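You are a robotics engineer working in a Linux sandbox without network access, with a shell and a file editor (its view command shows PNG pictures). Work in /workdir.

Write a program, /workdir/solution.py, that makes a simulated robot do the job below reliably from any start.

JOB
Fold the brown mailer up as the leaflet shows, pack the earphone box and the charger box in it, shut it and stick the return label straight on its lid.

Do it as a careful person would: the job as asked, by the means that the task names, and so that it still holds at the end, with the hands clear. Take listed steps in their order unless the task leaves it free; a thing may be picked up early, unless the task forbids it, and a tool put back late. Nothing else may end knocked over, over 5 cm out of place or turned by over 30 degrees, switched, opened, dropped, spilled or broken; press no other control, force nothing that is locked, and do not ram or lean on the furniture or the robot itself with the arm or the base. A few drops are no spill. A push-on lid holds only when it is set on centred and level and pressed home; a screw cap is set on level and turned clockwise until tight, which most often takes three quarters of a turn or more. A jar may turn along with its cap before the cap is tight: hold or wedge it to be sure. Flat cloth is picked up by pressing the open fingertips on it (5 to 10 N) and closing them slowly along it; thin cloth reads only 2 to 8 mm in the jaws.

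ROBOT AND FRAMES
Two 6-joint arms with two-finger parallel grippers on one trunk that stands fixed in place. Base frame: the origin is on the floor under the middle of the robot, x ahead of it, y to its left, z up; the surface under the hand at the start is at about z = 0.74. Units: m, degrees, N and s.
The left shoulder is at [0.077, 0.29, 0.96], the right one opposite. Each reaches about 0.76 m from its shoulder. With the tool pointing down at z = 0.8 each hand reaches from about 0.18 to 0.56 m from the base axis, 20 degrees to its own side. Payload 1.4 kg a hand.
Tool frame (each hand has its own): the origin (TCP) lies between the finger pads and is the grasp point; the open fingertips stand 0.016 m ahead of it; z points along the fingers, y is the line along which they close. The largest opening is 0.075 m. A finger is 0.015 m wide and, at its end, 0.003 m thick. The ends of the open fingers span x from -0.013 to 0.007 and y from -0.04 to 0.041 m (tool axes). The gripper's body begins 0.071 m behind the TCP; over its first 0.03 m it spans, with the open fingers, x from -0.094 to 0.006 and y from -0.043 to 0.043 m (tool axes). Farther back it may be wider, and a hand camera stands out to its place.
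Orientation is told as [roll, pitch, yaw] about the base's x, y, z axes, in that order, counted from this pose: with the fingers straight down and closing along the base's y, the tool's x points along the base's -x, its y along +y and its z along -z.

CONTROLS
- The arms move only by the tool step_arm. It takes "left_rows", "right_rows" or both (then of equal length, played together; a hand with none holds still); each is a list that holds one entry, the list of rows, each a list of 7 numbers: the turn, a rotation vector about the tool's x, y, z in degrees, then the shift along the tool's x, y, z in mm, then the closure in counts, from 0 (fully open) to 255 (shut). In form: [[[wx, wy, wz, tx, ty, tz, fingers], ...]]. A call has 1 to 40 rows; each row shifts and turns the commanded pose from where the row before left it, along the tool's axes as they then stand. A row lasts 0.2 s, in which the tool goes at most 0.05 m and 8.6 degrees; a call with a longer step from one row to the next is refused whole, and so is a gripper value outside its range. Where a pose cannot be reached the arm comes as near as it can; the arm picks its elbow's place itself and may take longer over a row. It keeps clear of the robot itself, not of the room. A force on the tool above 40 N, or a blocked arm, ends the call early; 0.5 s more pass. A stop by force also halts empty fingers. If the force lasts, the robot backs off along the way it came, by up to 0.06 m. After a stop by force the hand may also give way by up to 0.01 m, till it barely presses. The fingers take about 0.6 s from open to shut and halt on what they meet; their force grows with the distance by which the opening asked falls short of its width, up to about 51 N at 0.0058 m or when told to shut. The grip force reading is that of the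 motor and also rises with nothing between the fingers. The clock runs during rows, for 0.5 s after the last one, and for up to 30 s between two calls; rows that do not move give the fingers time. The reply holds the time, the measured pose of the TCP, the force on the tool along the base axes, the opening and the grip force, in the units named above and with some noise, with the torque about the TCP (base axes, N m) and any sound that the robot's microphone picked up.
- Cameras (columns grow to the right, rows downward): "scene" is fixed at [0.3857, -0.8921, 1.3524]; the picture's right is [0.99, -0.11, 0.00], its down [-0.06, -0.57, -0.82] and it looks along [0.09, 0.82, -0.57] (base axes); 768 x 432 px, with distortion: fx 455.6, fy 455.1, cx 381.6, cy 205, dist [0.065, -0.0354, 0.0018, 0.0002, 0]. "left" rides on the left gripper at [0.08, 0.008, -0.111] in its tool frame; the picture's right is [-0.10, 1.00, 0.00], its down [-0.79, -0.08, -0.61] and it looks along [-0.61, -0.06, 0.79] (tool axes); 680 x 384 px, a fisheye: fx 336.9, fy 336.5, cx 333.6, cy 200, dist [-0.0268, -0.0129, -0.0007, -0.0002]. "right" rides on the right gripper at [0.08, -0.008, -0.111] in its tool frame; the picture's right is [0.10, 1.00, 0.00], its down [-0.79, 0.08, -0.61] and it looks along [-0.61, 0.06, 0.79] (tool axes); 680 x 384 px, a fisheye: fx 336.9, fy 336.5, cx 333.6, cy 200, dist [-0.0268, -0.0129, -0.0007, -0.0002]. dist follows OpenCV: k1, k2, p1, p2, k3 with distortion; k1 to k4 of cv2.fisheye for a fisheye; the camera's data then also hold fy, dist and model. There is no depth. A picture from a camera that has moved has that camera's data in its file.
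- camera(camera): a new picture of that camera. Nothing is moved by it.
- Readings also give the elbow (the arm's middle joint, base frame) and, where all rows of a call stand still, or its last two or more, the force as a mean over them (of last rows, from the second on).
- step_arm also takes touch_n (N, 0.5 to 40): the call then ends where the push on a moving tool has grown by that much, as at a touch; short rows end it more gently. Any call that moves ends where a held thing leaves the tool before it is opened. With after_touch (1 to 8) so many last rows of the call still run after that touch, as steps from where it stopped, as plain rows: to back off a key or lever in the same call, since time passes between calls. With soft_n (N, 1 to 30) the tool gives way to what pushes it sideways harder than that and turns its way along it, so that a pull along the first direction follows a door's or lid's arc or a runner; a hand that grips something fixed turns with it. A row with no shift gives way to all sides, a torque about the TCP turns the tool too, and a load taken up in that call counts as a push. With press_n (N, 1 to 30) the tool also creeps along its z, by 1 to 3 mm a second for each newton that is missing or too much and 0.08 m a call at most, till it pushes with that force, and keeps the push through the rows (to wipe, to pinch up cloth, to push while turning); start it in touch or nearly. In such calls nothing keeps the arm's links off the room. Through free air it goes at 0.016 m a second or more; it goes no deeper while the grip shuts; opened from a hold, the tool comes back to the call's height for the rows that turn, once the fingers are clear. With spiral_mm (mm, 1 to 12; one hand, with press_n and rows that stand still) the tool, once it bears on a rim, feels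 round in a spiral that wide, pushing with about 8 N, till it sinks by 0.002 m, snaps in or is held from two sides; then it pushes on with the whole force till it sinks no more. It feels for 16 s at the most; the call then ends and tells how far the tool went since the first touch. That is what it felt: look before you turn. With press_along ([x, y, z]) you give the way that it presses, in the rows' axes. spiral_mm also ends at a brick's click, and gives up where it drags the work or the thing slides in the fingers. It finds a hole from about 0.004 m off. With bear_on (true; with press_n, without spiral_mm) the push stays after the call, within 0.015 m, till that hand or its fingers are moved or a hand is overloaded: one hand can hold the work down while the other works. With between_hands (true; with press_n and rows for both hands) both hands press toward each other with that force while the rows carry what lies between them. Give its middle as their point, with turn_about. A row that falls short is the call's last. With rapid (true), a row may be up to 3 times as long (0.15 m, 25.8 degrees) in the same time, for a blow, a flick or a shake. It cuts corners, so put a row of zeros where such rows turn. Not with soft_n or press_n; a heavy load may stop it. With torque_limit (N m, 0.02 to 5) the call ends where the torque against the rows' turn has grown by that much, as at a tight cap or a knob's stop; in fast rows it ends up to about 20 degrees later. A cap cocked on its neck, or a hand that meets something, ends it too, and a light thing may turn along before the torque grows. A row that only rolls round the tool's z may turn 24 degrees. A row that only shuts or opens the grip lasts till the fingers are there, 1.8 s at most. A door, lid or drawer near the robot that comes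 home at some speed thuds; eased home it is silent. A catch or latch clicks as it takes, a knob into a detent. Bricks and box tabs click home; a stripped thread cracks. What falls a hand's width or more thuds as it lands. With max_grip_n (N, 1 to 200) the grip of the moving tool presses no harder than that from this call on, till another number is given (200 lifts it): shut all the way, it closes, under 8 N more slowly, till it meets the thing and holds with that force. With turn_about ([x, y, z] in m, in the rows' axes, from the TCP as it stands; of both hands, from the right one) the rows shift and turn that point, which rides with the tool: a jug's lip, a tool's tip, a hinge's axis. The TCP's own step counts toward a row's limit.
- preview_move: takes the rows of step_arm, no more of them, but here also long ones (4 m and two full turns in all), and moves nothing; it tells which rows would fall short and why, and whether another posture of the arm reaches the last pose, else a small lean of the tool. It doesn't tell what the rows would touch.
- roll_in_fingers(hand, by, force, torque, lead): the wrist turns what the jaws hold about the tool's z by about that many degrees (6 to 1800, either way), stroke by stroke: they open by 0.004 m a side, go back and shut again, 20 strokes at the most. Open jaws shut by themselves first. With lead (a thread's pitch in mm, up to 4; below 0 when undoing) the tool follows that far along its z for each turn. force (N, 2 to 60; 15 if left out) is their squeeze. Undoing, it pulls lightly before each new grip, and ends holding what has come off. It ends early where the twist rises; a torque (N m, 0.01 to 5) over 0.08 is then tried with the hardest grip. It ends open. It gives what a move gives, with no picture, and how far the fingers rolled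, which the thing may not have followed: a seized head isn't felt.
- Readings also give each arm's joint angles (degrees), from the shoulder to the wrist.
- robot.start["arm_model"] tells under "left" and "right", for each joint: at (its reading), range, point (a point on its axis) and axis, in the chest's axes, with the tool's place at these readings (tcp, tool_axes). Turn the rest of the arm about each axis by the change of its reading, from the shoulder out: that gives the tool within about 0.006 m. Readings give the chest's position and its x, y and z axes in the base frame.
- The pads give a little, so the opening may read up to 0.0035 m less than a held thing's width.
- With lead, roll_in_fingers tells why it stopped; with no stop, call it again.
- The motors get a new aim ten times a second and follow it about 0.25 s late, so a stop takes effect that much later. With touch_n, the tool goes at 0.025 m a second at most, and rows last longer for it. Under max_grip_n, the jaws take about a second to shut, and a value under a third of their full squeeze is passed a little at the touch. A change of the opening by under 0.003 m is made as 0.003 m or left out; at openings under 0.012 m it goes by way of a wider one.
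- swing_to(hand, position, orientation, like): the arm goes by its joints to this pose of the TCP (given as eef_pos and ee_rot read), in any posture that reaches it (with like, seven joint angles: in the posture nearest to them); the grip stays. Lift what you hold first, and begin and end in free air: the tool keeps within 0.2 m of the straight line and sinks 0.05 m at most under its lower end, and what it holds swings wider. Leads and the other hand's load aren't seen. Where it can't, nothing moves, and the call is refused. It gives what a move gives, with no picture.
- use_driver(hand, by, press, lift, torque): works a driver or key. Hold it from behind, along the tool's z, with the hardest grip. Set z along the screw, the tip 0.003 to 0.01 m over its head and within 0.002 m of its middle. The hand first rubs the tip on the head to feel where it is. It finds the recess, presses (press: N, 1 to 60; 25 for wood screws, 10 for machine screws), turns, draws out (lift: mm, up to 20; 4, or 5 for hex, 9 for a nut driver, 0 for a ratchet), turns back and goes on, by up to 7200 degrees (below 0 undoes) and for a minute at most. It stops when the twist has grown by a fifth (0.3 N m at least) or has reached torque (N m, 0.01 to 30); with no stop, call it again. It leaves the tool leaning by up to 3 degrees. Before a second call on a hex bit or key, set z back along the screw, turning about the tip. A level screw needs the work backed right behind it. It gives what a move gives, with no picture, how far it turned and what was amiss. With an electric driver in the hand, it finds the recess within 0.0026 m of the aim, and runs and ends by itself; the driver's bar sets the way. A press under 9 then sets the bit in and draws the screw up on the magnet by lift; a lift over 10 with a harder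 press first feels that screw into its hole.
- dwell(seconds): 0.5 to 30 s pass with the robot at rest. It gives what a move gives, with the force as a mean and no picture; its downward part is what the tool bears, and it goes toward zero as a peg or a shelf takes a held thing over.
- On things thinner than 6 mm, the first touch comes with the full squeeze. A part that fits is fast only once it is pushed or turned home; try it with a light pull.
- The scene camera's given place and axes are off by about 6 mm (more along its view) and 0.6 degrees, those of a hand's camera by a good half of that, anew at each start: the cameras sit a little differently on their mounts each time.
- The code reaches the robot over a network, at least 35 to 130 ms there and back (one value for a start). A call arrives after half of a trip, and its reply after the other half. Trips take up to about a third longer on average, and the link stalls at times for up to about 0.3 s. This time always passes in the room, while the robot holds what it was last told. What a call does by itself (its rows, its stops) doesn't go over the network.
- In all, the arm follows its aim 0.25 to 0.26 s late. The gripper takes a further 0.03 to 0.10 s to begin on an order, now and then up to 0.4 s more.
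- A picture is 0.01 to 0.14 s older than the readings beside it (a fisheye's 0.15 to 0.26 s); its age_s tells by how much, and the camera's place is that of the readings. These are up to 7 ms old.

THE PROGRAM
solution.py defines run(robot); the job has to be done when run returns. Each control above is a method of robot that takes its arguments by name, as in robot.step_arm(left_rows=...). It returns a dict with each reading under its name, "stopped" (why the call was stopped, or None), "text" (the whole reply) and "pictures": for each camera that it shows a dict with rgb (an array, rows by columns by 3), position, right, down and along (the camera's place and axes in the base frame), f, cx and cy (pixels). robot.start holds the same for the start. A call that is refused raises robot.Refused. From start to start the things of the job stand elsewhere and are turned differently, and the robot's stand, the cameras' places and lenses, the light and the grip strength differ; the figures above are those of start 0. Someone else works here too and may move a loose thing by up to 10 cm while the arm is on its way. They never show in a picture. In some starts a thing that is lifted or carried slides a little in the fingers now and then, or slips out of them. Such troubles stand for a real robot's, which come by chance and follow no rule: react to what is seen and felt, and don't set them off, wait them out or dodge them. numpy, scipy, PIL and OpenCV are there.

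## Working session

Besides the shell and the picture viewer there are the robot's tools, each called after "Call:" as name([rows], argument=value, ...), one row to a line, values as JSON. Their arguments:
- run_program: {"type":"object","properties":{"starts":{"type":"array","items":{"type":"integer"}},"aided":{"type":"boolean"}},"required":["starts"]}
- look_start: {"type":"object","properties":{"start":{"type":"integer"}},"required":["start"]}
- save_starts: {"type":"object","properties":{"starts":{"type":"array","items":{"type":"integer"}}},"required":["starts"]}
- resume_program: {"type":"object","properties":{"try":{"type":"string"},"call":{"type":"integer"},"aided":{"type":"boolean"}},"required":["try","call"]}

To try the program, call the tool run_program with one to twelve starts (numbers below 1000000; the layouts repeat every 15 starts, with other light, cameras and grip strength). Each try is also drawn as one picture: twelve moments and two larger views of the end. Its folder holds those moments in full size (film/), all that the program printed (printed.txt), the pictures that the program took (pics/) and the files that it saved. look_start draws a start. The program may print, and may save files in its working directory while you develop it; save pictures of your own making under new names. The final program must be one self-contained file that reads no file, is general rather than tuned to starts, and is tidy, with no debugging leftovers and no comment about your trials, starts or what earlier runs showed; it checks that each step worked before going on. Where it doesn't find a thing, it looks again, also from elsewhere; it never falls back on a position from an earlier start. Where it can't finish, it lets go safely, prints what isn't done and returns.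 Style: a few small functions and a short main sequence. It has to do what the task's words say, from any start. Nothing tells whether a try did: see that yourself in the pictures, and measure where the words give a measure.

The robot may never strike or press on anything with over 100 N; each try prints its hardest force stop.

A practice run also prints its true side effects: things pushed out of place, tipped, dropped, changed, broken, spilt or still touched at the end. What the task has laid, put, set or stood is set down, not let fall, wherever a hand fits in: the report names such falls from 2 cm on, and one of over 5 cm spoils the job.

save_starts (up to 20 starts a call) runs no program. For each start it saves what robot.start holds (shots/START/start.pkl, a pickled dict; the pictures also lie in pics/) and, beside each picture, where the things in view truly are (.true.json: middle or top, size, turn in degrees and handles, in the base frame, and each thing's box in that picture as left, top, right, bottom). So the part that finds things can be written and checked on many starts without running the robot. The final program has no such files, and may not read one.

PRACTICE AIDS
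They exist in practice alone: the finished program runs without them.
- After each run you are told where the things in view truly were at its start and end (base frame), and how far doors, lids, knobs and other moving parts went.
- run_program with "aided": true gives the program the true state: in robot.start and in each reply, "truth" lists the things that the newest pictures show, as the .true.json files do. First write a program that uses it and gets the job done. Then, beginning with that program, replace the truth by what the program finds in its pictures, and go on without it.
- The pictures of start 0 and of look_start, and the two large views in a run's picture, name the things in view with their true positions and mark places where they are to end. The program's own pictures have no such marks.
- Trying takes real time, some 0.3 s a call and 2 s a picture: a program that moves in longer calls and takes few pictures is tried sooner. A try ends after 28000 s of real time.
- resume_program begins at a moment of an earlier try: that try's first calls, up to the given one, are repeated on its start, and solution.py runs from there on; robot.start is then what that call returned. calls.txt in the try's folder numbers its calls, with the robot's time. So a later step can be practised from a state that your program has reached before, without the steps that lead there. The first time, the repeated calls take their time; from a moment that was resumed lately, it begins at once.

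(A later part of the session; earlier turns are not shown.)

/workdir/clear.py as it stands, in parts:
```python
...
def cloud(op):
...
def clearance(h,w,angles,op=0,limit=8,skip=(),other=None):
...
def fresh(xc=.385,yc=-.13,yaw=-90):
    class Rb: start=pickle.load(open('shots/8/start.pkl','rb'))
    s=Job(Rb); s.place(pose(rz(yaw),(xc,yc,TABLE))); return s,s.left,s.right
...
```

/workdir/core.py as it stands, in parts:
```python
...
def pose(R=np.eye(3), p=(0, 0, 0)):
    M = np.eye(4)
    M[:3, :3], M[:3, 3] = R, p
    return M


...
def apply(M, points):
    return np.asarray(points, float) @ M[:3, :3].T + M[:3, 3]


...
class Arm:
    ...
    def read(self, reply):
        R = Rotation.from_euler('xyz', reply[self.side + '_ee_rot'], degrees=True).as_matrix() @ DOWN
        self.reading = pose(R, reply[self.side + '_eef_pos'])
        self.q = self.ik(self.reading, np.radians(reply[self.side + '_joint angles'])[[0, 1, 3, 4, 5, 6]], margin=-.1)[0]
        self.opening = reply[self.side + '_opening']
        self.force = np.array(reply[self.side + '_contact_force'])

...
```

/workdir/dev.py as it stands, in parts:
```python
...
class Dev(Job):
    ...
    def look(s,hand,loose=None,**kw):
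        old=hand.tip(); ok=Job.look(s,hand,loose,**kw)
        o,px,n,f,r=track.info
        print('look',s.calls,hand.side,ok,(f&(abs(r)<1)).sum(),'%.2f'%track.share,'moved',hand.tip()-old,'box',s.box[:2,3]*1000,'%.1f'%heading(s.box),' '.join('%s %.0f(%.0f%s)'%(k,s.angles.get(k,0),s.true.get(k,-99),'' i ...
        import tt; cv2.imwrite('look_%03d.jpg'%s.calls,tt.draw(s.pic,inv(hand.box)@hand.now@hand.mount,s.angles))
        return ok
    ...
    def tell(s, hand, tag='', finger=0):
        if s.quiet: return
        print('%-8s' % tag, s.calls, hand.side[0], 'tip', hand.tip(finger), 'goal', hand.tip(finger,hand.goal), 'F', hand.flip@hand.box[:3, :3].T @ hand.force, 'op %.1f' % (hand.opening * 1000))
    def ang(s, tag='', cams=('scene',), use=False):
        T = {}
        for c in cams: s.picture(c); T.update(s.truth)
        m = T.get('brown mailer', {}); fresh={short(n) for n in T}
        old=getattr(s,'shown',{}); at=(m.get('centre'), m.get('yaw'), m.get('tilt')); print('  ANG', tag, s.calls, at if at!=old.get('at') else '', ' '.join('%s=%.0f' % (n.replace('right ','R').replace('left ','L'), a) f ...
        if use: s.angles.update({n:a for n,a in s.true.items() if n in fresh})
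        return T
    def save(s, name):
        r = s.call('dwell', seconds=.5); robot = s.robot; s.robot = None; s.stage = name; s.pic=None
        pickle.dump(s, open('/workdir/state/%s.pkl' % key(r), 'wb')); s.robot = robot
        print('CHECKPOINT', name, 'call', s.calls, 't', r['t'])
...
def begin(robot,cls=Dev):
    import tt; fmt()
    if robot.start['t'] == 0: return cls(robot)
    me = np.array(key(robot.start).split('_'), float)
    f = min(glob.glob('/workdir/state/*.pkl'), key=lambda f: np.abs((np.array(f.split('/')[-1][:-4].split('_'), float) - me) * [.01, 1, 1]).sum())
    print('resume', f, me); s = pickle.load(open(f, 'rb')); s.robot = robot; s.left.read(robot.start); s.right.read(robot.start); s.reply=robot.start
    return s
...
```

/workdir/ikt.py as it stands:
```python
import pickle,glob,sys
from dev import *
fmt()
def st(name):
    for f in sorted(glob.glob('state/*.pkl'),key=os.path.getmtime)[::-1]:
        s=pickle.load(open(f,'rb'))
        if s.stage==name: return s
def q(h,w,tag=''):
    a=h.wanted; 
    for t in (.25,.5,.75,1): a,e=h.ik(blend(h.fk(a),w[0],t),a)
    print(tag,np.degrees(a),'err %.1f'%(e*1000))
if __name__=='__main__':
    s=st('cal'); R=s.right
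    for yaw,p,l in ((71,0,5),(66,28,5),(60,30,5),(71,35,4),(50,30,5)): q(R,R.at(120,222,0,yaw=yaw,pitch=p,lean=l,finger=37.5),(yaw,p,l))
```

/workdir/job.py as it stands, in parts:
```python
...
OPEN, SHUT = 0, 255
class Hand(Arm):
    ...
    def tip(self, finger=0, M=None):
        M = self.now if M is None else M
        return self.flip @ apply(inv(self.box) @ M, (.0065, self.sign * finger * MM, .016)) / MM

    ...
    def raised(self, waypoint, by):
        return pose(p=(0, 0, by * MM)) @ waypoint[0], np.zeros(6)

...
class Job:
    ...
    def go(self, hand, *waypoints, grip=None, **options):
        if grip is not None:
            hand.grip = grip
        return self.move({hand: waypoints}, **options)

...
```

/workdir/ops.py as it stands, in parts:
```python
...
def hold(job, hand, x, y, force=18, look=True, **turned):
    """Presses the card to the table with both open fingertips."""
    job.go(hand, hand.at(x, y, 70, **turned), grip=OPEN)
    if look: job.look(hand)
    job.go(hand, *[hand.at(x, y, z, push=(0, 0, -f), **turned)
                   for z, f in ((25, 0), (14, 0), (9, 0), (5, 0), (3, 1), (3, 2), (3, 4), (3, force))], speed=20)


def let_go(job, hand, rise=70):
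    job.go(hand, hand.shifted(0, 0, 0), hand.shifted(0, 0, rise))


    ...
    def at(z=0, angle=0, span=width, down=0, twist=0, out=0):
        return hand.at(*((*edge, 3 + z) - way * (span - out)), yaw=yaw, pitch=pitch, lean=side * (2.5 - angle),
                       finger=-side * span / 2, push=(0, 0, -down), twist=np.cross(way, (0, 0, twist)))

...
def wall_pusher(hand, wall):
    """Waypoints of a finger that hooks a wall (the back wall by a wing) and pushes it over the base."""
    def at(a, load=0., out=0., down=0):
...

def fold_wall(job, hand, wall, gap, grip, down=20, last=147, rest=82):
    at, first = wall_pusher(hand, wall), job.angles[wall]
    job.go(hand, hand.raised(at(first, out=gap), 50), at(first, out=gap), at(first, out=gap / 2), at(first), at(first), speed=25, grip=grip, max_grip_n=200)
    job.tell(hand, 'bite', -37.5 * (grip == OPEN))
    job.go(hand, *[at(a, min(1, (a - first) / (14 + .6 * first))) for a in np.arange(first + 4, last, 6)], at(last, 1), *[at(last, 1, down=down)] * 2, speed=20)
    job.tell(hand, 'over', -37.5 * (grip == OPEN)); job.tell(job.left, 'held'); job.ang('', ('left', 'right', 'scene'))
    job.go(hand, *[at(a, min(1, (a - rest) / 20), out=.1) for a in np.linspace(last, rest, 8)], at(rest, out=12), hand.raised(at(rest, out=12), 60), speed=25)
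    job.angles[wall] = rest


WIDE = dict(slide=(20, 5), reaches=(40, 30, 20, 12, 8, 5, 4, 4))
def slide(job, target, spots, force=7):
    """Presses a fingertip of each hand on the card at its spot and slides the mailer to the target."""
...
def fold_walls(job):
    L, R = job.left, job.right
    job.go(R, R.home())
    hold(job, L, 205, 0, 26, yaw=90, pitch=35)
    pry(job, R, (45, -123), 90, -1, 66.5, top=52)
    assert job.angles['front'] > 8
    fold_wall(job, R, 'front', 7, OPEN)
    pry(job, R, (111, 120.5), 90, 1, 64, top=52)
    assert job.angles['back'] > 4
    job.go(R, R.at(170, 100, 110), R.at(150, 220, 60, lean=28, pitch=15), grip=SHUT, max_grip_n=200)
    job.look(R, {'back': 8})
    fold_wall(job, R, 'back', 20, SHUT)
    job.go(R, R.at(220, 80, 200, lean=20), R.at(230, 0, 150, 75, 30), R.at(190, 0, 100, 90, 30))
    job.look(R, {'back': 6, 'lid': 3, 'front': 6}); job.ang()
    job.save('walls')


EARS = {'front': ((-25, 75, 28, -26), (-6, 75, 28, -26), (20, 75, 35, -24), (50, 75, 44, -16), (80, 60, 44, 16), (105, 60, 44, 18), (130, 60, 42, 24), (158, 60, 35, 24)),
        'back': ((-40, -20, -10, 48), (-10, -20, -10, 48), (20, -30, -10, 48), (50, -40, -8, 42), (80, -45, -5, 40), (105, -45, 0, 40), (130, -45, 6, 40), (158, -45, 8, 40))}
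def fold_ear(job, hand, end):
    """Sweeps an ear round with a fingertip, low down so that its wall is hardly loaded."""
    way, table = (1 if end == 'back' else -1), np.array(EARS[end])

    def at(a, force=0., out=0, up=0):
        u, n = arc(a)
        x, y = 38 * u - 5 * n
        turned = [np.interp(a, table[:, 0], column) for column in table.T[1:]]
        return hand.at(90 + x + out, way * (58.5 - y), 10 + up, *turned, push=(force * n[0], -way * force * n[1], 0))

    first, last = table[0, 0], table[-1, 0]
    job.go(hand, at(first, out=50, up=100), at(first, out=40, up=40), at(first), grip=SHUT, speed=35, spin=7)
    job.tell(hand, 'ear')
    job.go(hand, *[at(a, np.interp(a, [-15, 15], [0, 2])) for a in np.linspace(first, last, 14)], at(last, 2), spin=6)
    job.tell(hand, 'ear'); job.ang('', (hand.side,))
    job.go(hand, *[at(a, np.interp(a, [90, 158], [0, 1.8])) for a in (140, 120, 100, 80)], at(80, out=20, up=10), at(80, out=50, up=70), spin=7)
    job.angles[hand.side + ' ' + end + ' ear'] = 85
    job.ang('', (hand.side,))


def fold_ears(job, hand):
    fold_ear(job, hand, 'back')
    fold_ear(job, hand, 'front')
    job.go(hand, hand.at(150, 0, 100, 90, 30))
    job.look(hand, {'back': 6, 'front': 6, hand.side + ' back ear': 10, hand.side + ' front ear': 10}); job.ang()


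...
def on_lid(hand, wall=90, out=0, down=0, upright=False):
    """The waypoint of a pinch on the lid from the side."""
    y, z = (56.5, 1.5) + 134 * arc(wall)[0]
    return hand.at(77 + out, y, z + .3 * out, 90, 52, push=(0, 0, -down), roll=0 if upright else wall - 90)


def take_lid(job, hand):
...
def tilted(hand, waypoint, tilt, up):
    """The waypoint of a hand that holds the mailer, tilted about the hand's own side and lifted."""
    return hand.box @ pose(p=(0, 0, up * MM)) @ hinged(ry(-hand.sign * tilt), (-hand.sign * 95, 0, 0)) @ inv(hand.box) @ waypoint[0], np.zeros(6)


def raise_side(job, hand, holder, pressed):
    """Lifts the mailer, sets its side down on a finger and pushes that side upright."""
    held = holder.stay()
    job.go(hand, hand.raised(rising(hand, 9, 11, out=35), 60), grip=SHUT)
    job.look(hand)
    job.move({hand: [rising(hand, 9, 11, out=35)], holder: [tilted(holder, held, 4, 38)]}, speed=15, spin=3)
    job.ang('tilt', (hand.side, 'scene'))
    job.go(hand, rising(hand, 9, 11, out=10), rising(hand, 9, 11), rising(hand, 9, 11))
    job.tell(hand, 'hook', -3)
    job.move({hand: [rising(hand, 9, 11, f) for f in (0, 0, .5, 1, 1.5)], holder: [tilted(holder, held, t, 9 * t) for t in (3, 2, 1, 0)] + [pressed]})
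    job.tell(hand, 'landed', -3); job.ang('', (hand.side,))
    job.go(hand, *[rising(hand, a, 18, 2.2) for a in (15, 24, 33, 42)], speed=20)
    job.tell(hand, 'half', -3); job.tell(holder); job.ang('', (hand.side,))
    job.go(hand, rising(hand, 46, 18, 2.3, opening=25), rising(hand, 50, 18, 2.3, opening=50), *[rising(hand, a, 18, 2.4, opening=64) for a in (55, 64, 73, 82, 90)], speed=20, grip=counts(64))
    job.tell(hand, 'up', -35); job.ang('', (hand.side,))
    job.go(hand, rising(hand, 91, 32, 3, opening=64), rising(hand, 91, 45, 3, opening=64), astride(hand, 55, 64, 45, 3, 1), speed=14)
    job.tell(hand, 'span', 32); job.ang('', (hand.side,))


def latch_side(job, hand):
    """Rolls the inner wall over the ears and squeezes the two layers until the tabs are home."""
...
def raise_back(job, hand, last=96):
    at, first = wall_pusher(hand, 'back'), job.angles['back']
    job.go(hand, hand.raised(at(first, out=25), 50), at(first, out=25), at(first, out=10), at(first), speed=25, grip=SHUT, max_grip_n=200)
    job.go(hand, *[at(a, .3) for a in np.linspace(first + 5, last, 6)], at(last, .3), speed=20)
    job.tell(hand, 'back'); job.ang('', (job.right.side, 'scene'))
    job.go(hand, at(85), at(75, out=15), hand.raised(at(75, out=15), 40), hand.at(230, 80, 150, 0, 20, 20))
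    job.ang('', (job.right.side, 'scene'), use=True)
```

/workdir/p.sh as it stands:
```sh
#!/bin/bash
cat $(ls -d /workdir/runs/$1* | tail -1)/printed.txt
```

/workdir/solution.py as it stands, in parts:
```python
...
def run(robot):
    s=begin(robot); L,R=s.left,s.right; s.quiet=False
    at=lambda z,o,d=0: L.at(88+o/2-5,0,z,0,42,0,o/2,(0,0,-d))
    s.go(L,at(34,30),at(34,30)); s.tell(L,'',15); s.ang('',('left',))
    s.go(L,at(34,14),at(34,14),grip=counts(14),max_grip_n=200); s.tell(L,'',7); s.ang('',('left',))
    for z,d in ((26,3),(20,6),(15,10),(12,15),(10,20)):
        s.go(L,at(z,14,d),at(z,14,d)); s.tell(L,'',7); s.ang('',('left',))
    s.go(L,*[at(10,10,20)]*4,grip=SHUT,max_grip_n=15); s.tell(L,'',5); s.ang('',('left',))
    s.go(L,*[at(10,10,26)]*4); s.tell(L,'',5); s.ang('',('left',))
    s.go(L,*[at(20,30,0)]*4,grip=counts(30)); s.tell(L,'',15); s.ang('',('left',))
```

```bash
cd /workdir; sed -i 's/L.at(88+o\/2-5,0,z,0,42,0,o\/2,(0,0,-d))/L.at(88+o\/2-5,20,z,0,47,0,o\/2,(0,0,-d))/; s/((26,3),(20,6),(15,10),(12,15),(10,20))/((24,3),(18,6),(16,10),(15,15),(14,20))/; s/at(10,10,/at(14,10,/g' solution.py; cat solution.py
```

```text
import sys; sys.path.insert(0,'/workdir')
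from dev import *
from ops import *
def run(robot):
    s=begin(robot); L,R=s.left,s.right; s.quiet=False
    at=lambda z,o,d=0: L.at(88+o/2-5,20,z,0,47,0,o/2,(0,0,-d))
    s.go(L,at(34,30),at(34,30)); s.tell(L,'',15); s.ang('',('left',))
    s.go(L,at(34,14),at(34,14),grip=counts(14),max_grip_n=200); s.tell(L,'',7); s.ang('',('left',))
    for z,d in ((24,3),(18,6),(16,10),(15,15),(14,20)):
        s.go(L,at(z,14,d),at(z,14,d)); s.tell(L,'',7); s.ang('',('left',))
    s.go(L,*[at(14,10,20)]*4,grip=SHUT,max_grip_n=15); s.tell(L,'',5); s.ang('',('left',))
    s.go(L,*[at(14,10,26)]*4); s.tell(L,'',5); s.ang('',('left',))
    s.go(L,*[at(20,30,0)]*4,grip=counts(30)); s.tell(L,'',15); s.ang('',('left',))
```

Call:
resume_program(try="048_start8", call=238, aided=true)

```text
start 8: the program ran to its end; ended at 334 s after 20 calls; force stops 0; side effects: return box lid is still touched; return box right dust is still touched; return box left inner is still touched; picture: runs/050_start8/film.png
truly, at the start (base frame, m): brown mailer middle [0.346, -0.119, 0.741], turned -91.0 degrees; earphone box middle [0.285, 0.273, 0.749], turned 2.0 degrees; brown mailer inside top [0.35, -0.119, 0.743], turned -91.0 degrees; charger box middle [0.406, 0.283, 0.75], turned -30.0 degrees; return label middle [0.547, 0.166, 0.815], turned -59.0 degrees; brown mailer left inner wall middle [0.348, 0.081, 0.741], turned to 0.0 degrees (shut 90.0, open 0.0); brown mailer front wall middle [0.256, -0.118, 0.741], turned to 0.0 degrees (shut 90.0, open 0.0); brown mailer left wall top middle [0.348, 0.045, 0.741], turned to 0.0 degrees (shut 90.0, open 0.0); brown mailer left front ear middle [0.259, -0.003, 0.741], turned to -0.0 degrees (shut 90.0, open 0.0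); brown mailer left outer wall middle [0.347, 0.008, 0.741], turned to -0.0 degrees (shut 90.0, open 0.0); brown mailer right front ear middle [0.257, -0.233, 0.741], turned to -0.0 degrees (shut 90.0, open 0.0); label feeder middle [0.582, 0.187, 0.777], turned -59.0 degrees; brown mailer right outer wall middle [0.345, -0.246, 0.741], turned to -0.0 degrees (shut 90.0, open 0.0); brown mailer back wall middle [0.436, -0.12, 0.741], turned to -0.0 degrees (shut 90.0, open 0.0); brown mailer left back ear middle [0.436, -0.005, 0.741], turned to 0.0 degrees (shut 90.0, open 0.0); brown mailer right wall top middle [0.345, -0.283, 0.741], turned to 0.0 degrees (shut 90.0, open 0.0)
truly, at the end (base frame, m): brown mailer middle [0.37, -0.197, 0.742], turned -93.0 degrees; brown mailer inside top [0.374, -0.198, 0.743], turned -93.0 degrees; charger box middle [0.406, 0.283, 0.75], turned -30.0 degrees; return label middle [0.547, 0.166, 0.815], turned -59.0 degrees; brown mailer left outer wall middle [0.375, -0.104, 0.775], turned to 89.1 degrees (shut 90.0, open 0.0); brown mailer left inner wall middle [0.374, -0.118, 0.78], turned to 100.0 degrees (shut 90.0, open 0.0); brown mailer left back ear middle [0.407, -0.109, 0.774], turned to 89.4 degrees (shut 90.0, open 0.0); brown mailer left wall top middle [0.375, -0.106, 0.81], turned to 64.7 degrees (shut 90.0, open 0.0); brown mailer right lid wing middle [0.419, -0.307, 0.863], turned to -0.6 degrees (shut 90.0, open 0.0); brown mailer left front ear middle [0.339, -0.105, 0.777], turned to 89.3 degrees (shut 90.0, open 0.0); brown mailer lid middle [0.424, -0.2, 0.863], turned to 6.5 degrees (shut 90.0, open 0.0); brown mailer tuck flap middle [0.417, -0.2, 0.948], turned to 1.1 degrees (shut 90.0, open 0.0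); brown mailer back wall middle [0.427, -0.2, 0.775], turned to 88.1 degrees (shut 90.0, open 0.0); brown mailer left lid wing middle [0.429, -0.094, 0.863], turned to 1.3 degrees (shut 90.0, open 0.0); brown mailer front wall middle [0.309, -0.194, 0.774], turned to 82.0 degrees (shut 90.0, open 0.0); brown mailer right back ear middle [0.398, -0.293, 0.774], turned to 80.6 degrees (shut 90.0, open 0.0)
truly, parts that move: brown mailer left inner wall turns from 90 (shut) to 0 (open) degrees: 0 at the start, 0 to 116.1 on the way, 100 at the end; brown mailer front wall turns from 90 (shut) to 0 (open) degrees: 0 at the start, 0 to 82.3 on the way, 82 at the end; brown mailer left wall top turns from 90 (shut) to 0 (open) degrees: 0 at the start, 0 to 69.3 on the way, 64.7 at the end; brown mailer left front ear turns from 90 (shut) to 0 (open) degrees: -0 at the start, -0 to 90.4 on the way, 89.3 at the end; brown mailer left outer wall turns from 90 (shut) to 0 (open) degrees: -0 at the start, -0 to 90.4 on the way, 89.1 at the end; brown mailer right front ear turns from 90 (shut) to 0 (open) degrees: -0 at the start, -0 to -0 on the way, -0 at the end; brown mailer right outer wall turns from 90 (shut) to 0 (open) degrees: -0 at the start, -0 to -0 on the way, -0 at the end; brown mailer back wall turns from 90 (shut) to 0 (open) degrees: -0 at the start, -0 to 88.1 on the way, 88.1 at the end
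resume /workdir/state/319.2_0.3635_-0.2793.pkl [319.2   0.4  -0.3]
         239 l tip [88.5 17.2 40.6] goal [98. 20. 34.] F [-1.7  0.2  0.8] op 29.6
  ANG  240 ([0.37, -0.198, 0.742], -93.0, 0) back=87 Linner=95 Louter=88 Ltop=53
         241 l tip [86.8 17.5 39.2] goal [90. 20. 34.] F [-0.4 -1.2  1.8] op 13.3
  ANG  242  Linner=114 Louter=90 Ltop=59
         243 l tip [88.5 14.7 18.8] goal [90. 20. 24.] F [-0.2  0.3  1.2] op 12.9
  ANG  244 ([0.37, -0.198, 0.741], -93.0, 0) Linner=116 Ltop=62 lid=7
         245 l tip [88.4 14.  17.2] goal [90. 20. 18.] F [0.4 0.2 6.9] op 12.9
  ANG  246 ([0.37, -0.197, 0.741], -93.0, 0) 
         247 l tip [87.6 12.8 15.3] goal [90. 20. 16.] F [ 0.8 -0.6 13.4] op 13.3
  ANG  248  Linner=111 Ltop=66
         249 l tip [87.2 11.3 13.1] goal [90. 20. 15.] F [-0.1 -0.8 18.9] op 12.9
  ANG  250  front=82 Linner=107 Ltop=69
         251 l tip [89.5  8.3 10.4] goal [90. 20. 14.] F [ 1.5 -0.3 24.3] op 12.9
  ANG  252  
         253 l tip [88.   8.4 10.2] goal [88. 20. 14.] F [ 1.9 -0.7 25. ] op 11.9
  ANG  254  
         255 l tip [90.5  6.4  4.1] goal [88. 20. 14.] F [ 0.6 -0.4 30. ] op 11.6
  ANG  256  
         257 l tip [92.5 16.2 19.2] goal [98. 20. 20.] F [-0.2 -0.8 -0.8] op 29.9
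  ANG  258 ([0.37, -0.197, 0.742], -93.0, 0) Linner=100 Ltop=65
```

```bash
cd /workdir
ls runs/039_start8 | head -20; ./p.sh 039 | head -70
```

```text
calls.txt
film
film.png
look_074.jpg
look_082.jpg
look_086.jpg
look_089.jpg
look_108.jpg
look_111.jpg
look_124.jpg
look_133.jpg
look_150.jpg
pics
printed.txt
solution.py
resume /workdir/state/64.7_0.3509_-0.3375.pkl [64.7  0.4 -0.3]
before [ 271.8 -207.9  901.8] [ 270.1 -204.9  897. ]
there and back [ 263.7 -206.1  897.6] [ 270.1 -204.9  897. ]
there [ 194.9 -200.8  900.9] [ 270.1 -204.9  897. ]
back [ 264.2 -205.   897. ] [ 270.1 -204.9  897. ]
swung [ 297.9 -250.1  914.4] [ 270.1 -204.9  897. ]
still [ 298.2 -250.3  914.5] [ 270.1 -204.9  897. ]
there    72 l tip [114.9  33.6   1.6] goal [115.8  30.6   3. ] F [ 0.2 -1.6  6.5] op 0.0
there    72 r tip [164.7  34.8   1.6] goal [164.2  31.    3. ] F [ 1.1 -0.2  6.8] op 0.0
look 74 right True 139 0.49 moved [-2.1 -7.8  0.8] box [ 386.1 -138.6] -89.3 
  ANG  75 [0.377, -0.141, 0.741] -90.0 0 
CHECKPOINT cal call 78 t 84.8
look 82 left True 301 0.85 moved [-1.6 -0.9  0.4] box [ 386.3 -138.1] -89.3 
look 86 right True 143 0.60 moved [ 3.4  0.3 -2. ] box [ 386.1 -137.5] -89.4 
look 89 right True 118 0.54 moved [ 1.7 -1.  -0.7] box [ 386.  -136.6] -89.5 
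edge     90 r tip [  46.4 -129.1   -0.6] goal [  45.  -126.9   -0.3] F [ 0.4 -0.8  7.1] op 74.8
edge     92 r tip [  46.2 -126.5   -1. ] goal [  45.  -123.2    0.1] F [ 0.5  1.9 23.6] op 67.0
edge     93 r tip [  45.9 -124.1   -0.8] goal [  45.  -121.5    0.2] F [ 1.1  0.4 23.8] op 63.6
  IK SHORT 94 4.1 [('right', array([ 24.9,  59.3,  77.9,  86.6,  75.3, -69.7]))]
edge     94 r tip [  46.6 -100.7   42.9] goal [  44.9 -101.8   47.6] F [ 1.8 -2.3 22.1] op 62.9
  ANG top 95 [0.377, -0.141, 0.741] -90.0 0 front=45
  IK SHORT 96 1.4 [('right', array([ 29.1,  42.2, 102.4,  60.9,  81.2, -61.7]))]
  ANG set 99 [0.377, -0.141, 0.742] -90.0 0 front=16
bite     100 r tip [ -16.3 -118.5    6.1] goal [ -15.  -120.9    6.8] F [ 0.3 -6.7  0.4] op 75.1
over     101 r tip [-14.5  -8.4  30.6] goal [-15.   -9.8  34.2] F [ 1.2 -2.8 21.1] op 75.1
held     101 l tip [210.2  -7.6  -5.7] goal [203.6  -0.4   3. ] F [ 0.2 -1.1 26.2] op 74.1
  ANG  104 [0.382, -0.141, 0.741] -89.0 0 front=145 Lfront ear=-15 Rfront ear=-15
look 108 right True 150 0.44 moved [-5.9 -6.3  1.6] box [ 387.4 -137.9] -88.3 
look 111 right True 143 0.49 moved [ 0.4 -0.2  0.1] box [ 388.1 -138.8] -88.1 
edge     112 r tip [110.  122.2  -1.1] goal [111.  124.4  -0.3] F [-0.3 -1.8  5.1] op 74.8
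edge     114 r tip [109.2 120.6  -2.2] goal [111.  120.6   0.2] F [ 1.2 -5.5 21.6] op 64.3
edge     115 r tip [109.3 120.2  -2.3] goal [111.  119.9   0.2] F [-0.1 -1.9 22.8] op 62.9
edge     116 r tip [109.3  93.6  42.2] goal [110.9  98.8  48.9] F [ 0.5 -2.1 23.7] op 59.8
  ANG top 117 [0.381, -0.141, 0.742] -89.0 0 back=48 front=145? Lfront ear=-6 Rback ear=6 Rfront ear=-6
  ANG set 121 [0.381, -0.141, 0.742] -89.0 0 back=16 front=145? Lfront ear=-6 Rfront ear=-6?
  IK SHORT 122 4.6 [('right', array([-6.9, 81.3, 13.8, 70.8, 63.4,  2.1]))]
look 124 right True 63 0.58 moved [0.1 8.5 9.4] box [ 388.5 -139.4] -88.3 back 14(16)
  IK SHORT 125 6.5 [('right', array([-0.9, 89.7,  4.9, 71.3, 64.7,  7.4]))]
bite     125 r tip [ 91.9 221.9  23.3] goal [ 90.  221.   22.5] F [0.6 2.5 1.1] op 0.0
  IK SHORT 126 15.2 [('right', array([ 6.1, 40.5, 99.4, 41.3, 67.5,  6.7]))]
over     126 r tip [47.6 -2.1 37.4] goal [45.   9.8 34.2] F [ 1.5  1.4 23.1] op 0.0
held     126 l tip [212.7  -6.5  -6. ] goal [206.4   1.3   3. ] F [ 0.4 -0.4 26.5] op 74.5
  ANG  129 [0.378, -0.142, 0.741] -90.0 0 back=146 front=80 Lback ear=-20 Lfront ear=-6? Rback ear=-20 Rfront ear=-6
  IK SHORT 130 1.7 [('right', array([-2.5, 48.6, 45.9, 86.6, 60.6, -0.7]))]
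  IK SHORT 131 7.3 [('right', array([ -12.7,   24.6,  103.6,   63.2,   63.6, -104.6]))]
look 133 right True 122 0.38 moved [3.8 8.3 1.6] box [ 387.5 -138.7] -89.5 back 80(146?) lid 1(2?) front 81(80?)
  ANG  134 [0.378, -0.142, 0.742] -90.0 0 back=146? front=80? Lback ear=-10 Lfront ear=-6 Rback ear=-10 Rfront ear=-6
CHECKPOINT walls call 135 t 184.1
ear      137 r tip [53.4 63.5 35.8] goal [57. 51. 28.] F [ 1.3 -2.5  0.7] op 0.0
  ANG  139 [0.378, -0.142, 0.742] -90.0 0 back=56 front=80 Lback ear=-8 Lfront ear=-6 Rback ear=162 Rfront ear=-6?
  ANG  142 [0.378, -0.142, 0.742] -90.0 0 back=58 front=80? Lback ear=-8 Lfront ear=-6 Rback ear=84 Rfront ear=-6
ear      144 r tip [ 58.8 -75.   32.3] goal [ 58. -52.  36.] F [ 0.2  1.3 -0.4] op 0.0
  ANG  146 [0.379, -0.142, 0.742] -90.0 0 back=61 front=86 Lback ear=-7 Lfront ear=-6 Rback ear=84
look 150 right False 70 0.23 moved [1.2 0.5 0.2] box [ 387.5 -138.7] -89.5 back 80(61?) front 81(86?) right back ear 90(84) right front ear 90(2)
  ANG  151 [0.381, -0.142, 0.742] -89.0 0 back=61? front=86? Lback ear=-7 Lfront ear=-6 Rback ear=84
CHECKPOINT ears1 call 152 t 209.5
```

```bash
cd /workdir; cat runs/042_start8/solution.py; cat > t2.py <<'E'
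from clear import *; from ops import *
s,L,R=fresh(.37,-.19)
for h in (L,R):
  n=h.side
  for ear in (-20,-33):
    A={'front':88,'back':70,n+' front ear':ear,n+' back ear':85}
    a=ear-20; u,m=arc(a); x,y=38*u-5*m
    for t in ((75,28,-26),(75,28,-15),(60,20,-18)):
      w=h.at(90+x,-(58.5-y),10,*t)
      print(n,ear,t,clearance(h,w,A,0,limit=6), 'minx %.3f'%apply(w[0],cloud(0))[:,0].min())
  a=-25; u,m=arc(a); x,y=38*u-5*m; print('%.3f'%apply(h.at(90+x,-(58.5-y),10,75,28,-26)[0],cloud(0))[:,0].min())
E
python3 t2.py
```

```text
import sys; sys.path.insert(0,'/workdir')
from dev import *
from ops import *
def run(robot):
    s=begin(robot); L,R=s.left,s.right; s.quiet=True
    slide(s,pose(rz(-90),(.375,-.19,TABLE)),((-140,0),(110,0)))
    fold_walls(s)
    fold_ears(s,R)
    hold(s,R,150,0,14,yaw=90,pitch=30); let_go(s,L); s.go(L,L.at(150,0,100,90,30))
    s.look(L,{'back':6,'front':6})
    fold_ears(s,L); s.save('ears')
    s.quiet=False; let_go(s,R,100); s.go(L,L.at(230,0,120,0,10,10)); pin(s,R); s.save('pinned')
    lift_side(s,L); s.save('lifted'); roll_side(s,L)
left -20 (75, 28, -26) q[ 69  37 117  -6 110 -18]  minx 0.153
left -20 (75, 28, -15) q[ 64  36 115  -1  98 -17]  minx 0.187
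left -20 (60, 20, -18) q[ 67  43  98  20 109   1]  minx 0.180
left -33 (75, 28, -26) q[ 70  37 115  -5 110 -17]  minx 0.148
left -33 (75, 28, -15) q[ 65  36 113   0  99 -16]  minx 0.182
left -33 (60, 20, -18) q[ 68  44  97  21 110   2]  minx 0.175
0.160
right -20 (75, 28, -26) q[-11   2 173 -20  63 -87] SHORT 2  minx 0.153
right -20 (75, 28, -15) q[-11   3 164  -3  63 -86]  minx 0.187
right -20 (60, 20, -18) q[  4   1 167 -14  83 -58]  minx 0.180
right -33 (75, 28, -26) q[ -9   0 173 -18  64 -85] SHORT 3  minx 0.148
right -33 (75, 28, -15) q[ -9   2 165  -5  64 -84]  minx 0.182
right -33 (60, 20, -18) q[  6   0 168 -15  84 -56]  minx 0.175
0.160
```

```bash
cd /workdir; python3 - <<'E'
s=open('ops.py').read()
s=s.replace("'front': ((-25, 75, 28, -26), (-6,","'front': ((-55, 75, 28, -16), (-25, 75, 28, -22), (-6,")
s=s.replace("job.go(hand, at(first, out=50, up=100), at(first, out=40, up=40), at(first), grip","side = 40 * (end == 'back')\n    job.go(hand, at(first, out=10 + side, up=100), at(first, out=side, up=40), at(first), grip")
s=s.replace("np.linspace(first, last, 14)","np.linspace(first, last, 15)")
s=s.replace("fold_wall(job, R, 'front', 7, OPEN)","fold_wall(job, R, 'front', 7, OPEN, last=163, rest=88)")
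s=s.replace("job.look(R, {'back': 6, 'lid': 3, 'front': 6}); job.ang()","job.look(R, {'back': 6, 'lid': 3, 'front': 6, 'right front ear': 20, 'left front ear': 20}); job.ang('', ('left', 'right', 'scene'))")
open('ops.py','w').write(s)
E
cat > solution.py <<'E'
import sys; sys.path.insert(0,'/workdir')
from dev import *
from ops import *
def run(robot):
    s=begin(robot); L,R=s.left,s.right; s.quiet=True
    slide(s,pose(rz(-90),(.37,-.19,TABLE)),((-140,0),(110,0))); s.save('posed')
    fold_walls(s)
    fold_ears(s,R)
    hold(s,R,150,0,14,yaw=90,pitch=30); let_go(s,L); s.go(L,L.at(150,0,100,90,30))
    s.look(L,{'back':6,'front':6})
    fold_ears(s,L); raise_back(s,L); s.save('ears')
    s.quiet=False; let_go(s,R,100); s.go(R,R.at(190,20,170,90,50))
    take_lid(s,R); s.ang('lid',('right','scene'),use=True)
    s.save('lid'); raise_side(s,L,R,on_lid(R,84,down=8)); s.go(R,on_lid(R,92,down=8)); s.save('over'); latch_side(s,L); s.save('side1')
E
```

```text
(no output)
```

Call:
resume_program(try="039_start8", call=78, aided=true)

```text
start 8: the program ran to its end; ended at 309 s after 161 calls; force stops 0; side effects: return box lid is still touched; return box right dust is still touched; return box left inner is still touched; picture: runs/051_start8/film.png
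truly, at the start (base frame, m): brown mailer middle [0.346, -0.119, 0.741], turned -91.0 degrees; earphone box middle [0.285, 0.273, 0.749], turned 2.0 degrees; brown mailer inside top [0.35, -0.119, 0.743], turned -91.0 degrees; charger box middle [0.406, 0.283, 0.75], turned -30.0 degrees; return label middle [0.547, 0.166, 0.815], turned -59.0 degrees; brown mailer left inner wall middle [0.348, 0.081, 0.741], turned to 0.0 degrees (shut 90.0, open 0.0); brown mailer front wall middle [0.256, -0.118, 0.741], turned to 0.0 degrees (shut 90.0, open 0.0); brown mailer left wall top middle [0.348, 0.045, 0.741], turned to 0.0 degrees (shut 90.0, open 0.0); brown mailer left front ear middle [0.259, -0.003, 0.741], turned to -0.0 degrees (shut 90.0, open 0.0); brown mailer left outer wall middle [0.347, 0.008, 0.741], turned to -0.0 degrees (shut 90.0, open 0.0); brown mailer right front ear middle [0.257, -0.233, 0.741], turned to -0.0 degrees (shut 90.0, open 0.0); label feeder middle [0.582, 0.187, 0.777], turned -59.0 degrees; brown mailer right outer wall middle [0.345, -0.246, 0.741], turned to -0.0 degrees (shut 90.0, open 0.0); brown mailer back wall middle [0.436, -0.12, 0.741], turned to -0.0 degrees (shut 90.0, open 0.0); brown mailer left back ear middle [0.436, -0.005, 0.741], turned to 0.0 degrees (shut 90.0, open 0.0); brown mailer right wall top middle [0.345, -0.283, 0.741], turned to 0.0 degrees (shut 90.0, open 0.0)
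truly, at the end (base frame, m): brown mailer middle [0.366, -0.202, 0.741], turned -94.0 degrees; earphone box middle [0.285, 0.273, 0.749], turned 2.0 degrees; brown mailer inside top [0.37, -0.202, 0.743], turned -94.0 degrees; return label middle [0.547, 0.166, 0.815], turned -59.0 degrees; brown mailer left inner wall middle [0.371, -0.126, 0.782], turned to 103.7 degrees (shut 90.0, open 0.0); brown mailer left wall top middle [0.372, -0.111, 0.811], turned to 55.4 degrees (shut 90.0, open 0.0); brown mailer left outer wall middle [0.372, -0.108, 0.775], turned to 89.1 degrees (shut 90.0, open 0.0); brown mailer left front ear middle [0.335, -0.11, 0.777], turned to 89.3 degrees (shut 90.0, open 0.0); brown mailer right lid wing middle [0.414, -0.312, 0.863], turned to 0.7 degrees (shut 90.0, open 0.0); brown mailer left back ear middle [0.405, -0.114, 0.775], turned to 89.4 degrees (shut 90.0, open 0.0); brown mailer lid middle [0.421, -0.206, 0.863], turned to 7.4 degrees (shut 90.0, open 0.0); brown mailer left lid wing middle [0.427, -0.099, 0.863], turned to 1.4 degrees (shut 90.0, open 0.0); brown mailer front wall middle [0.305, -0.198, 0.774], turned to 80.6 degrees (shut 90.0, open 0.0); brown mailer tuck flap middle [0.413, -0.205, 0.948], turned to -0.0 degrees (shut 90.0, open 0.0); brown mailer back wall middle [0.424, -0.206, 0.775], turned to 87.6 degrees (shut 90.0, open 0.0); brown mailer right back ear middle [0.394, -0.294, 0.775], turned to 90.3 degrees (shut 90.0, open 0.0)
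truly, parts that move: brown mailer left inner wall turns from 90 (shut) to 0 (open) degrees: 0 at the start, 0 to 116.9 on the way, 103.7 at the end; brown mailer front wall turns from 90 (shut) to 0 (open) degrees: 0 at the start, 0 to 147.4 on the way, 80.6 at the end; brown mailer left wall top turns from 90 (shut) to 0 (open) degrees: 0 at the start, -0.5 to 74 on the way, 55.4 at the end; brown mailer left front ear turns from 90 (shut) to 0 (open) degrees: -0 at the start, -21.3 to 162.7 on the way, 89.3 at the end; brown mailer left outer wall turns from 90 (shut) to 0 (open) degrees: -0 at the start, -1.3 to 92 on the way, 89.1 at the end; brown mailer right front ear turns from 90 (shut) to 0 (open) degrees: -0 at the start, -21.3 to 157.1 on the way, 80.8 at the end; brown mailer right outer wall turns from 90 (shut) to 0 (open) degrees: -0 at the start, -0.1 to 0.4 on the way, 0.2 at the end; brown mailer back wall turns from 90 (shut) to 0 (open) degrees: -0 at the start, -0 to 146.6 on the way, 87.6 at the end
199 r tip [ 79.5  71.5 135.3] goal [ 77.   70.5 134.8] F [-0.6  2.7  1.3] op 2.0
  ANG lid 201 ([0.357, -0.194, 0.742], -93.0, 0) back=83
CHECKPOINT lid call 202 t 281.7
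look 205 left True 137 0.63 moved [-0.4 -6.7 -2.6] box [ 367.3 -191.6] -93.1 
  IK SHORT 206 2.3 [('left', array([ 23.7,  36. , 146.7, -53.2,  69.5,  46.5])), ('right', array([ -14.4,   34.3,   81.4,   86.6,   39.7, -105.8]))]
  ANG tilt 208 ([0.365, -0.198, 0.762], -95.0, 15) back=71 lid=-0
hook     209 l tip [218.4  -3.6  13. ] goal [214.   -6.   15.8] F [ 1.3 -1.   0.9] op 0.0
landed   210 l tip [216.4  -4.9  12.5] goal [214.   -6.   15.8] F [ 3.5 -0.9  0.3] op 0.0
  ANG  211 ([0.366, -0.203, 0.742], -94.0, 0) back=84 Linner=2 Louter=4 Ltop=2 lid=2 Rwing=0
half     212 l tip [163.3  -0.2  96.2] goal [169.7  -6.4  86.4] F [ 2.2  0.5 -1.8] op 0.0
         212 r tip [ 85.9  79.1 133.6] goal [ 76.5  70.7 134.8] F [2.7 0.8 9.1] op 2.0
  ANG  213 ([0.366, -0.202, 0.741], -94.0, 0) back=82 Lback ear=75 Linner=10 Louter=38 Ltop=15 lid=5
up       214 l tip [ 77.5  -7.7 117.6] goal [ 80.9  -6.1 114.9] F [ 2.1 -1.4  0.9] op 63.9
  ANG  215 ([0.366, -0.202, 0.742], -94.0, 0) Lback ear=89 Lfront ear=89 Linner=7 Louter=86 Ltop=11
span     216 l tip [92.6 -8.  55.6] goal [95.1 -6.1 54.8] F [ 3.4 -1.   0.6] op 63.9
  ANG  217 ([0.366, -0.202, 0.741], -94.0, 0) Lback ear=102 Lfront ear=99 Linner=12 Louter=92 Ltop=36
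CHECKPOINT over call 219 t 296.6
astride  220 l tip [92.5 -7.6 54.5] goal [95. -6. 55.] F [ 2.6 -1.   2.3] op 63.9
  ANG  221  Lback ear=90 Lfront ear=94 Louter=90 Ltop=58 lid=10
astride  222 l tip [89.9 -6.7 55. ] goal [95. -6. 54.] F [ 2.8 -1.1  2.1] op 63.9
  ANG  223  back=86 Lfront ear=96 Linner=19 Ltop=69
astride  224 l tip [84.8 -6.  52.5] goal [95. -6. 50.] F [ 3.  -1.1  2.1] op 57.8
  ANG  225  Linner=30 Ltop=74
astride  226 l tip [84.9 -5.3 47.7] goal [95. -6. 42.] F [ 2.3 -1.4  3.4] op 50.0
  ANG  227  Linner=46 Ltop=71
astride  228 l tip [86.1 -2.8 43.8] goal [95. -6. 36.] F [-0.7  0.6  3.1] op 40.1
  ANG  229  Linner=61 Ltop=70
astride  230 l tip [86.4 -2.6 39.1] goal [95. -6. 30.] F [-1.   0.2  3.6] op 26.9
  ANG  231  Lfront ear=93 Linner=84 Ltop=66
astride  232 l tip [85.3 -2.4 37.7] goal [95. -6. 28.] F [-0.1 -1.6  6.2] op 16.7
  ANG  233  Lfront ear=92 Linner=102 Ltop=63 lid=8
squeeze  234 l tip [87.  -1.9 37.4] goal [95. -6. 28.] F [-3.1  0.8  4.3] op 8.5
  ANG  235  Lfront ear=90 Linner=117
  ANG  238  back=88 front=81 Linner=104 Ltop=55
CHECKPOINT side1 call 239 t 309.0
```

```bash
cd /workdir; ./p.sh 051 | head -52; ./p.sh 034 | head -40; cat runs/034*/solution.py
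```

```text
resume /workdir/state/84.8_0.3816_-0.3322.pkl [84.8  0.4 -0.3]
look 82 right True 122 0.48 moved [ 4.8 -3.7 -0.3] box [ 376.7 -177.7] -90.1 
  ANG  83 ([0.367, -0.18, 0.741], -91.0, 0) 
look 86 right True 112 0.48 moved [-3.3  3.4 -0.7] box [ 368.5 -191.5] -90.3 
  ANG  87 ([0.359, -0.194, 0.741], -91.0, 0) 
CHECKPOINT posed call 89 t 96.7
look 93 left True 308 0.86 moved [-1.1 -0.1 -0.3] box [ 368.6 -191.1] -90.2 
look 97 right True 144 0.61 moved [ 3.4 -0.4 -1.1] box [ 368.7 -190.6] -90.2 
look 100 right True 116 0.53 moved [ 1.5 -0.4 -1.5] box [ 368.7 -190. ] -90.3 
  ANG top 106  front=50
  ANG set 110 ([0.359, -0.194, 0.742], -91.0, 0) front=18
  ANG  115 ([0.365, -0.195, 0.741], -90.0, 0) front=147 Lfront ear=-21 Rfront ear=-21
look 119 right True 118 0.35 moved [-5.7 -6.  -0.7] box [ 370.4 -191.4] -89.0 
look 122 right True 126 0.44 moved [ 0.2 -0.1  0.8] box [ 371.2 -192.6] -88.7 
  ANG top 128 ([0.364, -0.195, 0.742], -90.0, 0) back=48 Lfront ear=-10 Rback ear=8
  ANG set 132  back=16 Rback ear=1
  IK SHORT 133 3.1 [('right', array([-13. ,  75.8,  24.7,  71.3,  62.2,  -5.4]))]
look 135 right True 80 0.69 moved [1.4 5.7 0.6] box [ 370.5 -192.6] -89.3 back 14(16)
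  IK SHORT 136 2.2 [('right', array([-6.8, 71.2, 43.3, 54.1, 63.4,  1.9]))]
  ANG  140 ([0.349, -0.195, 0.741], -93.0, 0) back=147 front=82 Lback ear=-20 Rback ear=-20 Rfront ear=-10
  IK SHORT 141 1.5 [('right', array([-9.4, 44. , 54.5, 86.6, 60.9, -7.8]))]
  IK SHORT 142 7.3 [('right', array([ -22.1,   24.3,  104.9,   66.8,   65.1, -114.1]))]
look 144 right False 40 0.13 moved [-0.1 -0.1  0.1] box [ 370.5 -192.6] -89.3 back 82(147?) lid -0(2?) front 88(82?) right front ear 0(-10) left front ear -10(-10)
  ANG  147 ([0.349, -0.195, 0.742], -93.0, 0) Lback ear=-10 Rback ear=-10
CHECKPOINT walls call 148 t 196.7
  IK SHORT 149 1.5 [('right', array([-19.1,  67. ,  68.1,  63.2,  45.5,  -9. ]))]
  ANG  151 ([0.352, -0.195, 0.742], -93.0, 0) back=58 Rback ear=172
  ANG  153  Rback ear=90
  ANG  156 ([0.355, -0.196, 0.742], -92.0, 0) front=74 Rfront ear=157
  ANG  158  Rfront ear=81
look 161 right True 100 0.30 moved [-1.4  9.8 -1.4] box [ 368.7 -192.7] -91.2 back 74(58?) front 75(74?) right back ear 84(90) right front ear 85(81)
  ANG  162  
look 165 right True 127 0.41 moved [-0.1  0.5  0.2] box [ 367.7 -192.8] -91.9 
look 170 left True 141 0.51 moved [-0.   5.4  0.5] box [ 367.1 -192.6] -91.3 back 60(58?) front 74(74?)
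  ANG  173 ([0.357, -0.196, 0.742], -93.0, 0) back=53 Lback ear=138
  ANG  175  Lback ear=70
  ANG  178 ([0.358, -0.196, 0.741], -93.0, 0) back=57 front=79 Lfront ear=163
  ANG  180  Lfront ear=84
look 183 left True 190 0.64 moved [ 0.5 -3.8  0.3] box [ 367.2 -192.7] -92.1 back 57(57?) front 81(79?) left back ear 86(70) left front ear 85(84)
  ANG  184  
  IK SHORT 185 13.7 [('left', array([34.1, 78.7,  7.7, 64.2, 71.6, 41.9]))]
  IK SHORT 186 9.8 [('left', array([38.3, 55.1, 51.9, 52.3, 62.8, 42.5]))]
  ANG  188 ([0.358, -0.195, 0.742], -93.0, 0) back=88 Lwing=3 lid=2 Rwing=-8
  IK SHORT 189 7.4 [('left', array([28.4, 30. , 85.9, 38. , 81.7, 32.8]))]
  ANG  191 ([0.357, -0.195, 0.741], -93.0, 0) back=80 Rwing=-1
CHECKPOINT ears call 192 t 271.5
  IK SHORT 194 7.3 [('right', array([ -29.5,   25.7,   91.1,   86.6,   51.6, -116.6]))]
  IK SHORT 195 3.1 [('right', array([ -22.7,   36.6,   79.7,   86.6,   44.8, -116.6]))]
look 197 right True 241 0.63 moved [3.  0.  0.4] box [ 366.8 -191.8] -92.5 back 81(80?) front 79(79?)
  IK SHORT 198 1.1 [('right', array([ -12.1,   31.8,   92.6,   71.6,   41.6, -103.9]))]
pinch    199 r tip [ 79.5  71.5 135.3] goal [ 77.   70.5 134.8] F [-0.6  2.7  1.3] op 2.0
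  ANG lid 201 ([0.357, -0.194, 0.742], -93.0, 0) back=83
resume /workdir/state/119.3_0.3350_-0.2891.pkl [119.3   0.3  -0.3]
look 102 left True 187 / 354 moved [-4.2 -5.4  0.5] box [ 354.5 -114.9] -91.7 
bite     104 r tip [ 90.8 190.7  82. ] goal [ 90.  190.2  82.5] F [-0.2  5.3  1.7] op 0.0
over     105 r tip [47.7  2.8 42.7] goal [45.   4.4 24.7] F [ 5.   0.5 16.9] op 0.0
held     105 l tip [211.7  -8.1  -4.2] goal [205.   0.   3.] F [-1.  -1.9 25.4] op 74.8
overfold 0 143.550017673192 [47.7  2.8 42.7]
  ANG  108 [0.345, -0.116, 0.741] -93.0 0 back=143 Lback ear=-13 Rback ear=-13
overfold 6.7799929307232 146.91076508783345 [47.8 -0.1 38.5]
  ANG  112 [0.345, -0.116, 0.741] -93.0 0 back=148 Lback ear=-23 Rback ear=-23
overfold 12.215686895589819 149.6581521054145 [48.1 -2.  34.8]
  ANG  116 [0.345, -0.116, 0.741] -93.0 0 back=151 Lback ear=-32 Rback ear=-32
overfold 16.552426053424018 153.18346979507942 [48.6 -4.8 30.7]
  ANG  120 [0.345, -0.116, 0.741] -93.0 0 back=155 Lback ear=-47 Rback ear=-47
overfold 19.47903813539225 159.34048781183597 [48.4 -7.4 23.2]
  ANG  124 [0.345, -0.116, 0.741] -93.0 0 back=162 Lback ear=-47? Rback ear=-71
look 129 left True 172 / 287 moved [ 1.5  2.2 -0.5] box [ 354.4 -114.4] -91.9 back 93(162?) lid 3(2)
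  ANG  130 [0.345, -0.116, 0.742] -93.0 0 back=162? Lback ear=-38 Rback ear=-38
look 133 right True 145 / 296 moved [3.3 3.3 0.1] box [ 354.  -114.1] -92.3 back 94(162?) lid 1(2?)
  ANG  134 [0.345, -0.116, 0.742] -93.0 0 back=162? Lback ear=-38 Rback ear=-38?
CHECKPOINT back call 135 t 157.6
import sys; sys.path.insert(0,'/workdir')
from dev import *
from ops import *
def run(robot):
    s=begin(robot); finish_back_wall(s)
```

```bash
cd /workdir
python3 - <<'E'
s=open('ops.py').read()
a=s.index('def fold_wall('); b=s.index('WIDE =')
s=s[:a]+'''def fold_wall(job, hand, wall, gap, grip, beyond, rest):
    """Pushes a wall far over the base, so that it stands upright when it has sprung back."""
    at, first, last = wall_pusher(hand, wall), job.angles[wall], 146
    job.go(hand, hand.raised(at(first, out=gap), 50), at(first, out=gap), at(first, out=gap / 2), at(first), at(first), speed=25, grip=grip, max_grip_n=200)
    job.tell(hand, 'bite', -37.5 * (grip == OPEN))
    job.go(hand, *[at(a, min(1, (a - first) / (14 + .6 * first))) for a in np.arange(first + 4, last, 6)], at(last, 1), *[at(last, 1, down=10)] * 2, speed=20)
    level = hand.tip()[2]
    for down in range(13, 32, 3):
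        sunk = level - hand.tip()[2] - .3 * (down - 13)
        print('sunk', down, sunk, hand.force); job.ang('', ('left',))
        if sunk > beyond:
            break
        job.go(hand, *[at(last + sunk + 3, 1, down=down)] * 2)
    job.tell(hand, 'over', -37.5 * (grip == OPEN)); job.tell(job.left, 'held'); job.ang('', ('left', 'right', 'scene'))
    job.go(hand, *[at(a, min(1, (a - rest) / 20), out=.1) for a in np.linspace(last, rest, 8)], at(rest, out=12), hand.raised(at(rest, out=12), 60), speed=25)
    job.angles[wall] = rest


'''+s[b:]
s=s.replace("OPEN, last=163, rest=88)","OPEN, 9, 88)").replace("'back', 20, SHUT)","'back', 20, SHUT, 2, 82)")
s=s.replace("job.look(R, {'back': 6, 'lid': 3, 'front': 6, 'right front ear': 20, 'left front ear': 20})","job.angles.update({'right front ear': -25, 'left front ear': -25, 'right back ear': -10, 'left back ear': -10})\n    job.look(R, {'back': 6, 'lid': 3, 'front': 6, 'right front ear': 10}, **WIDE)")
s=s.replace("tilted(holder, held, 4, 38)","tilted(holder, held, 4, 52)").replace("tilted(holder, held, t, 9 * t)","tilted(holder, held, t, 13 * t)")
open('ops.py','w').write(s)
E
sed -i "/slide(s/d" solution.py
```

```text
(no output)
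```

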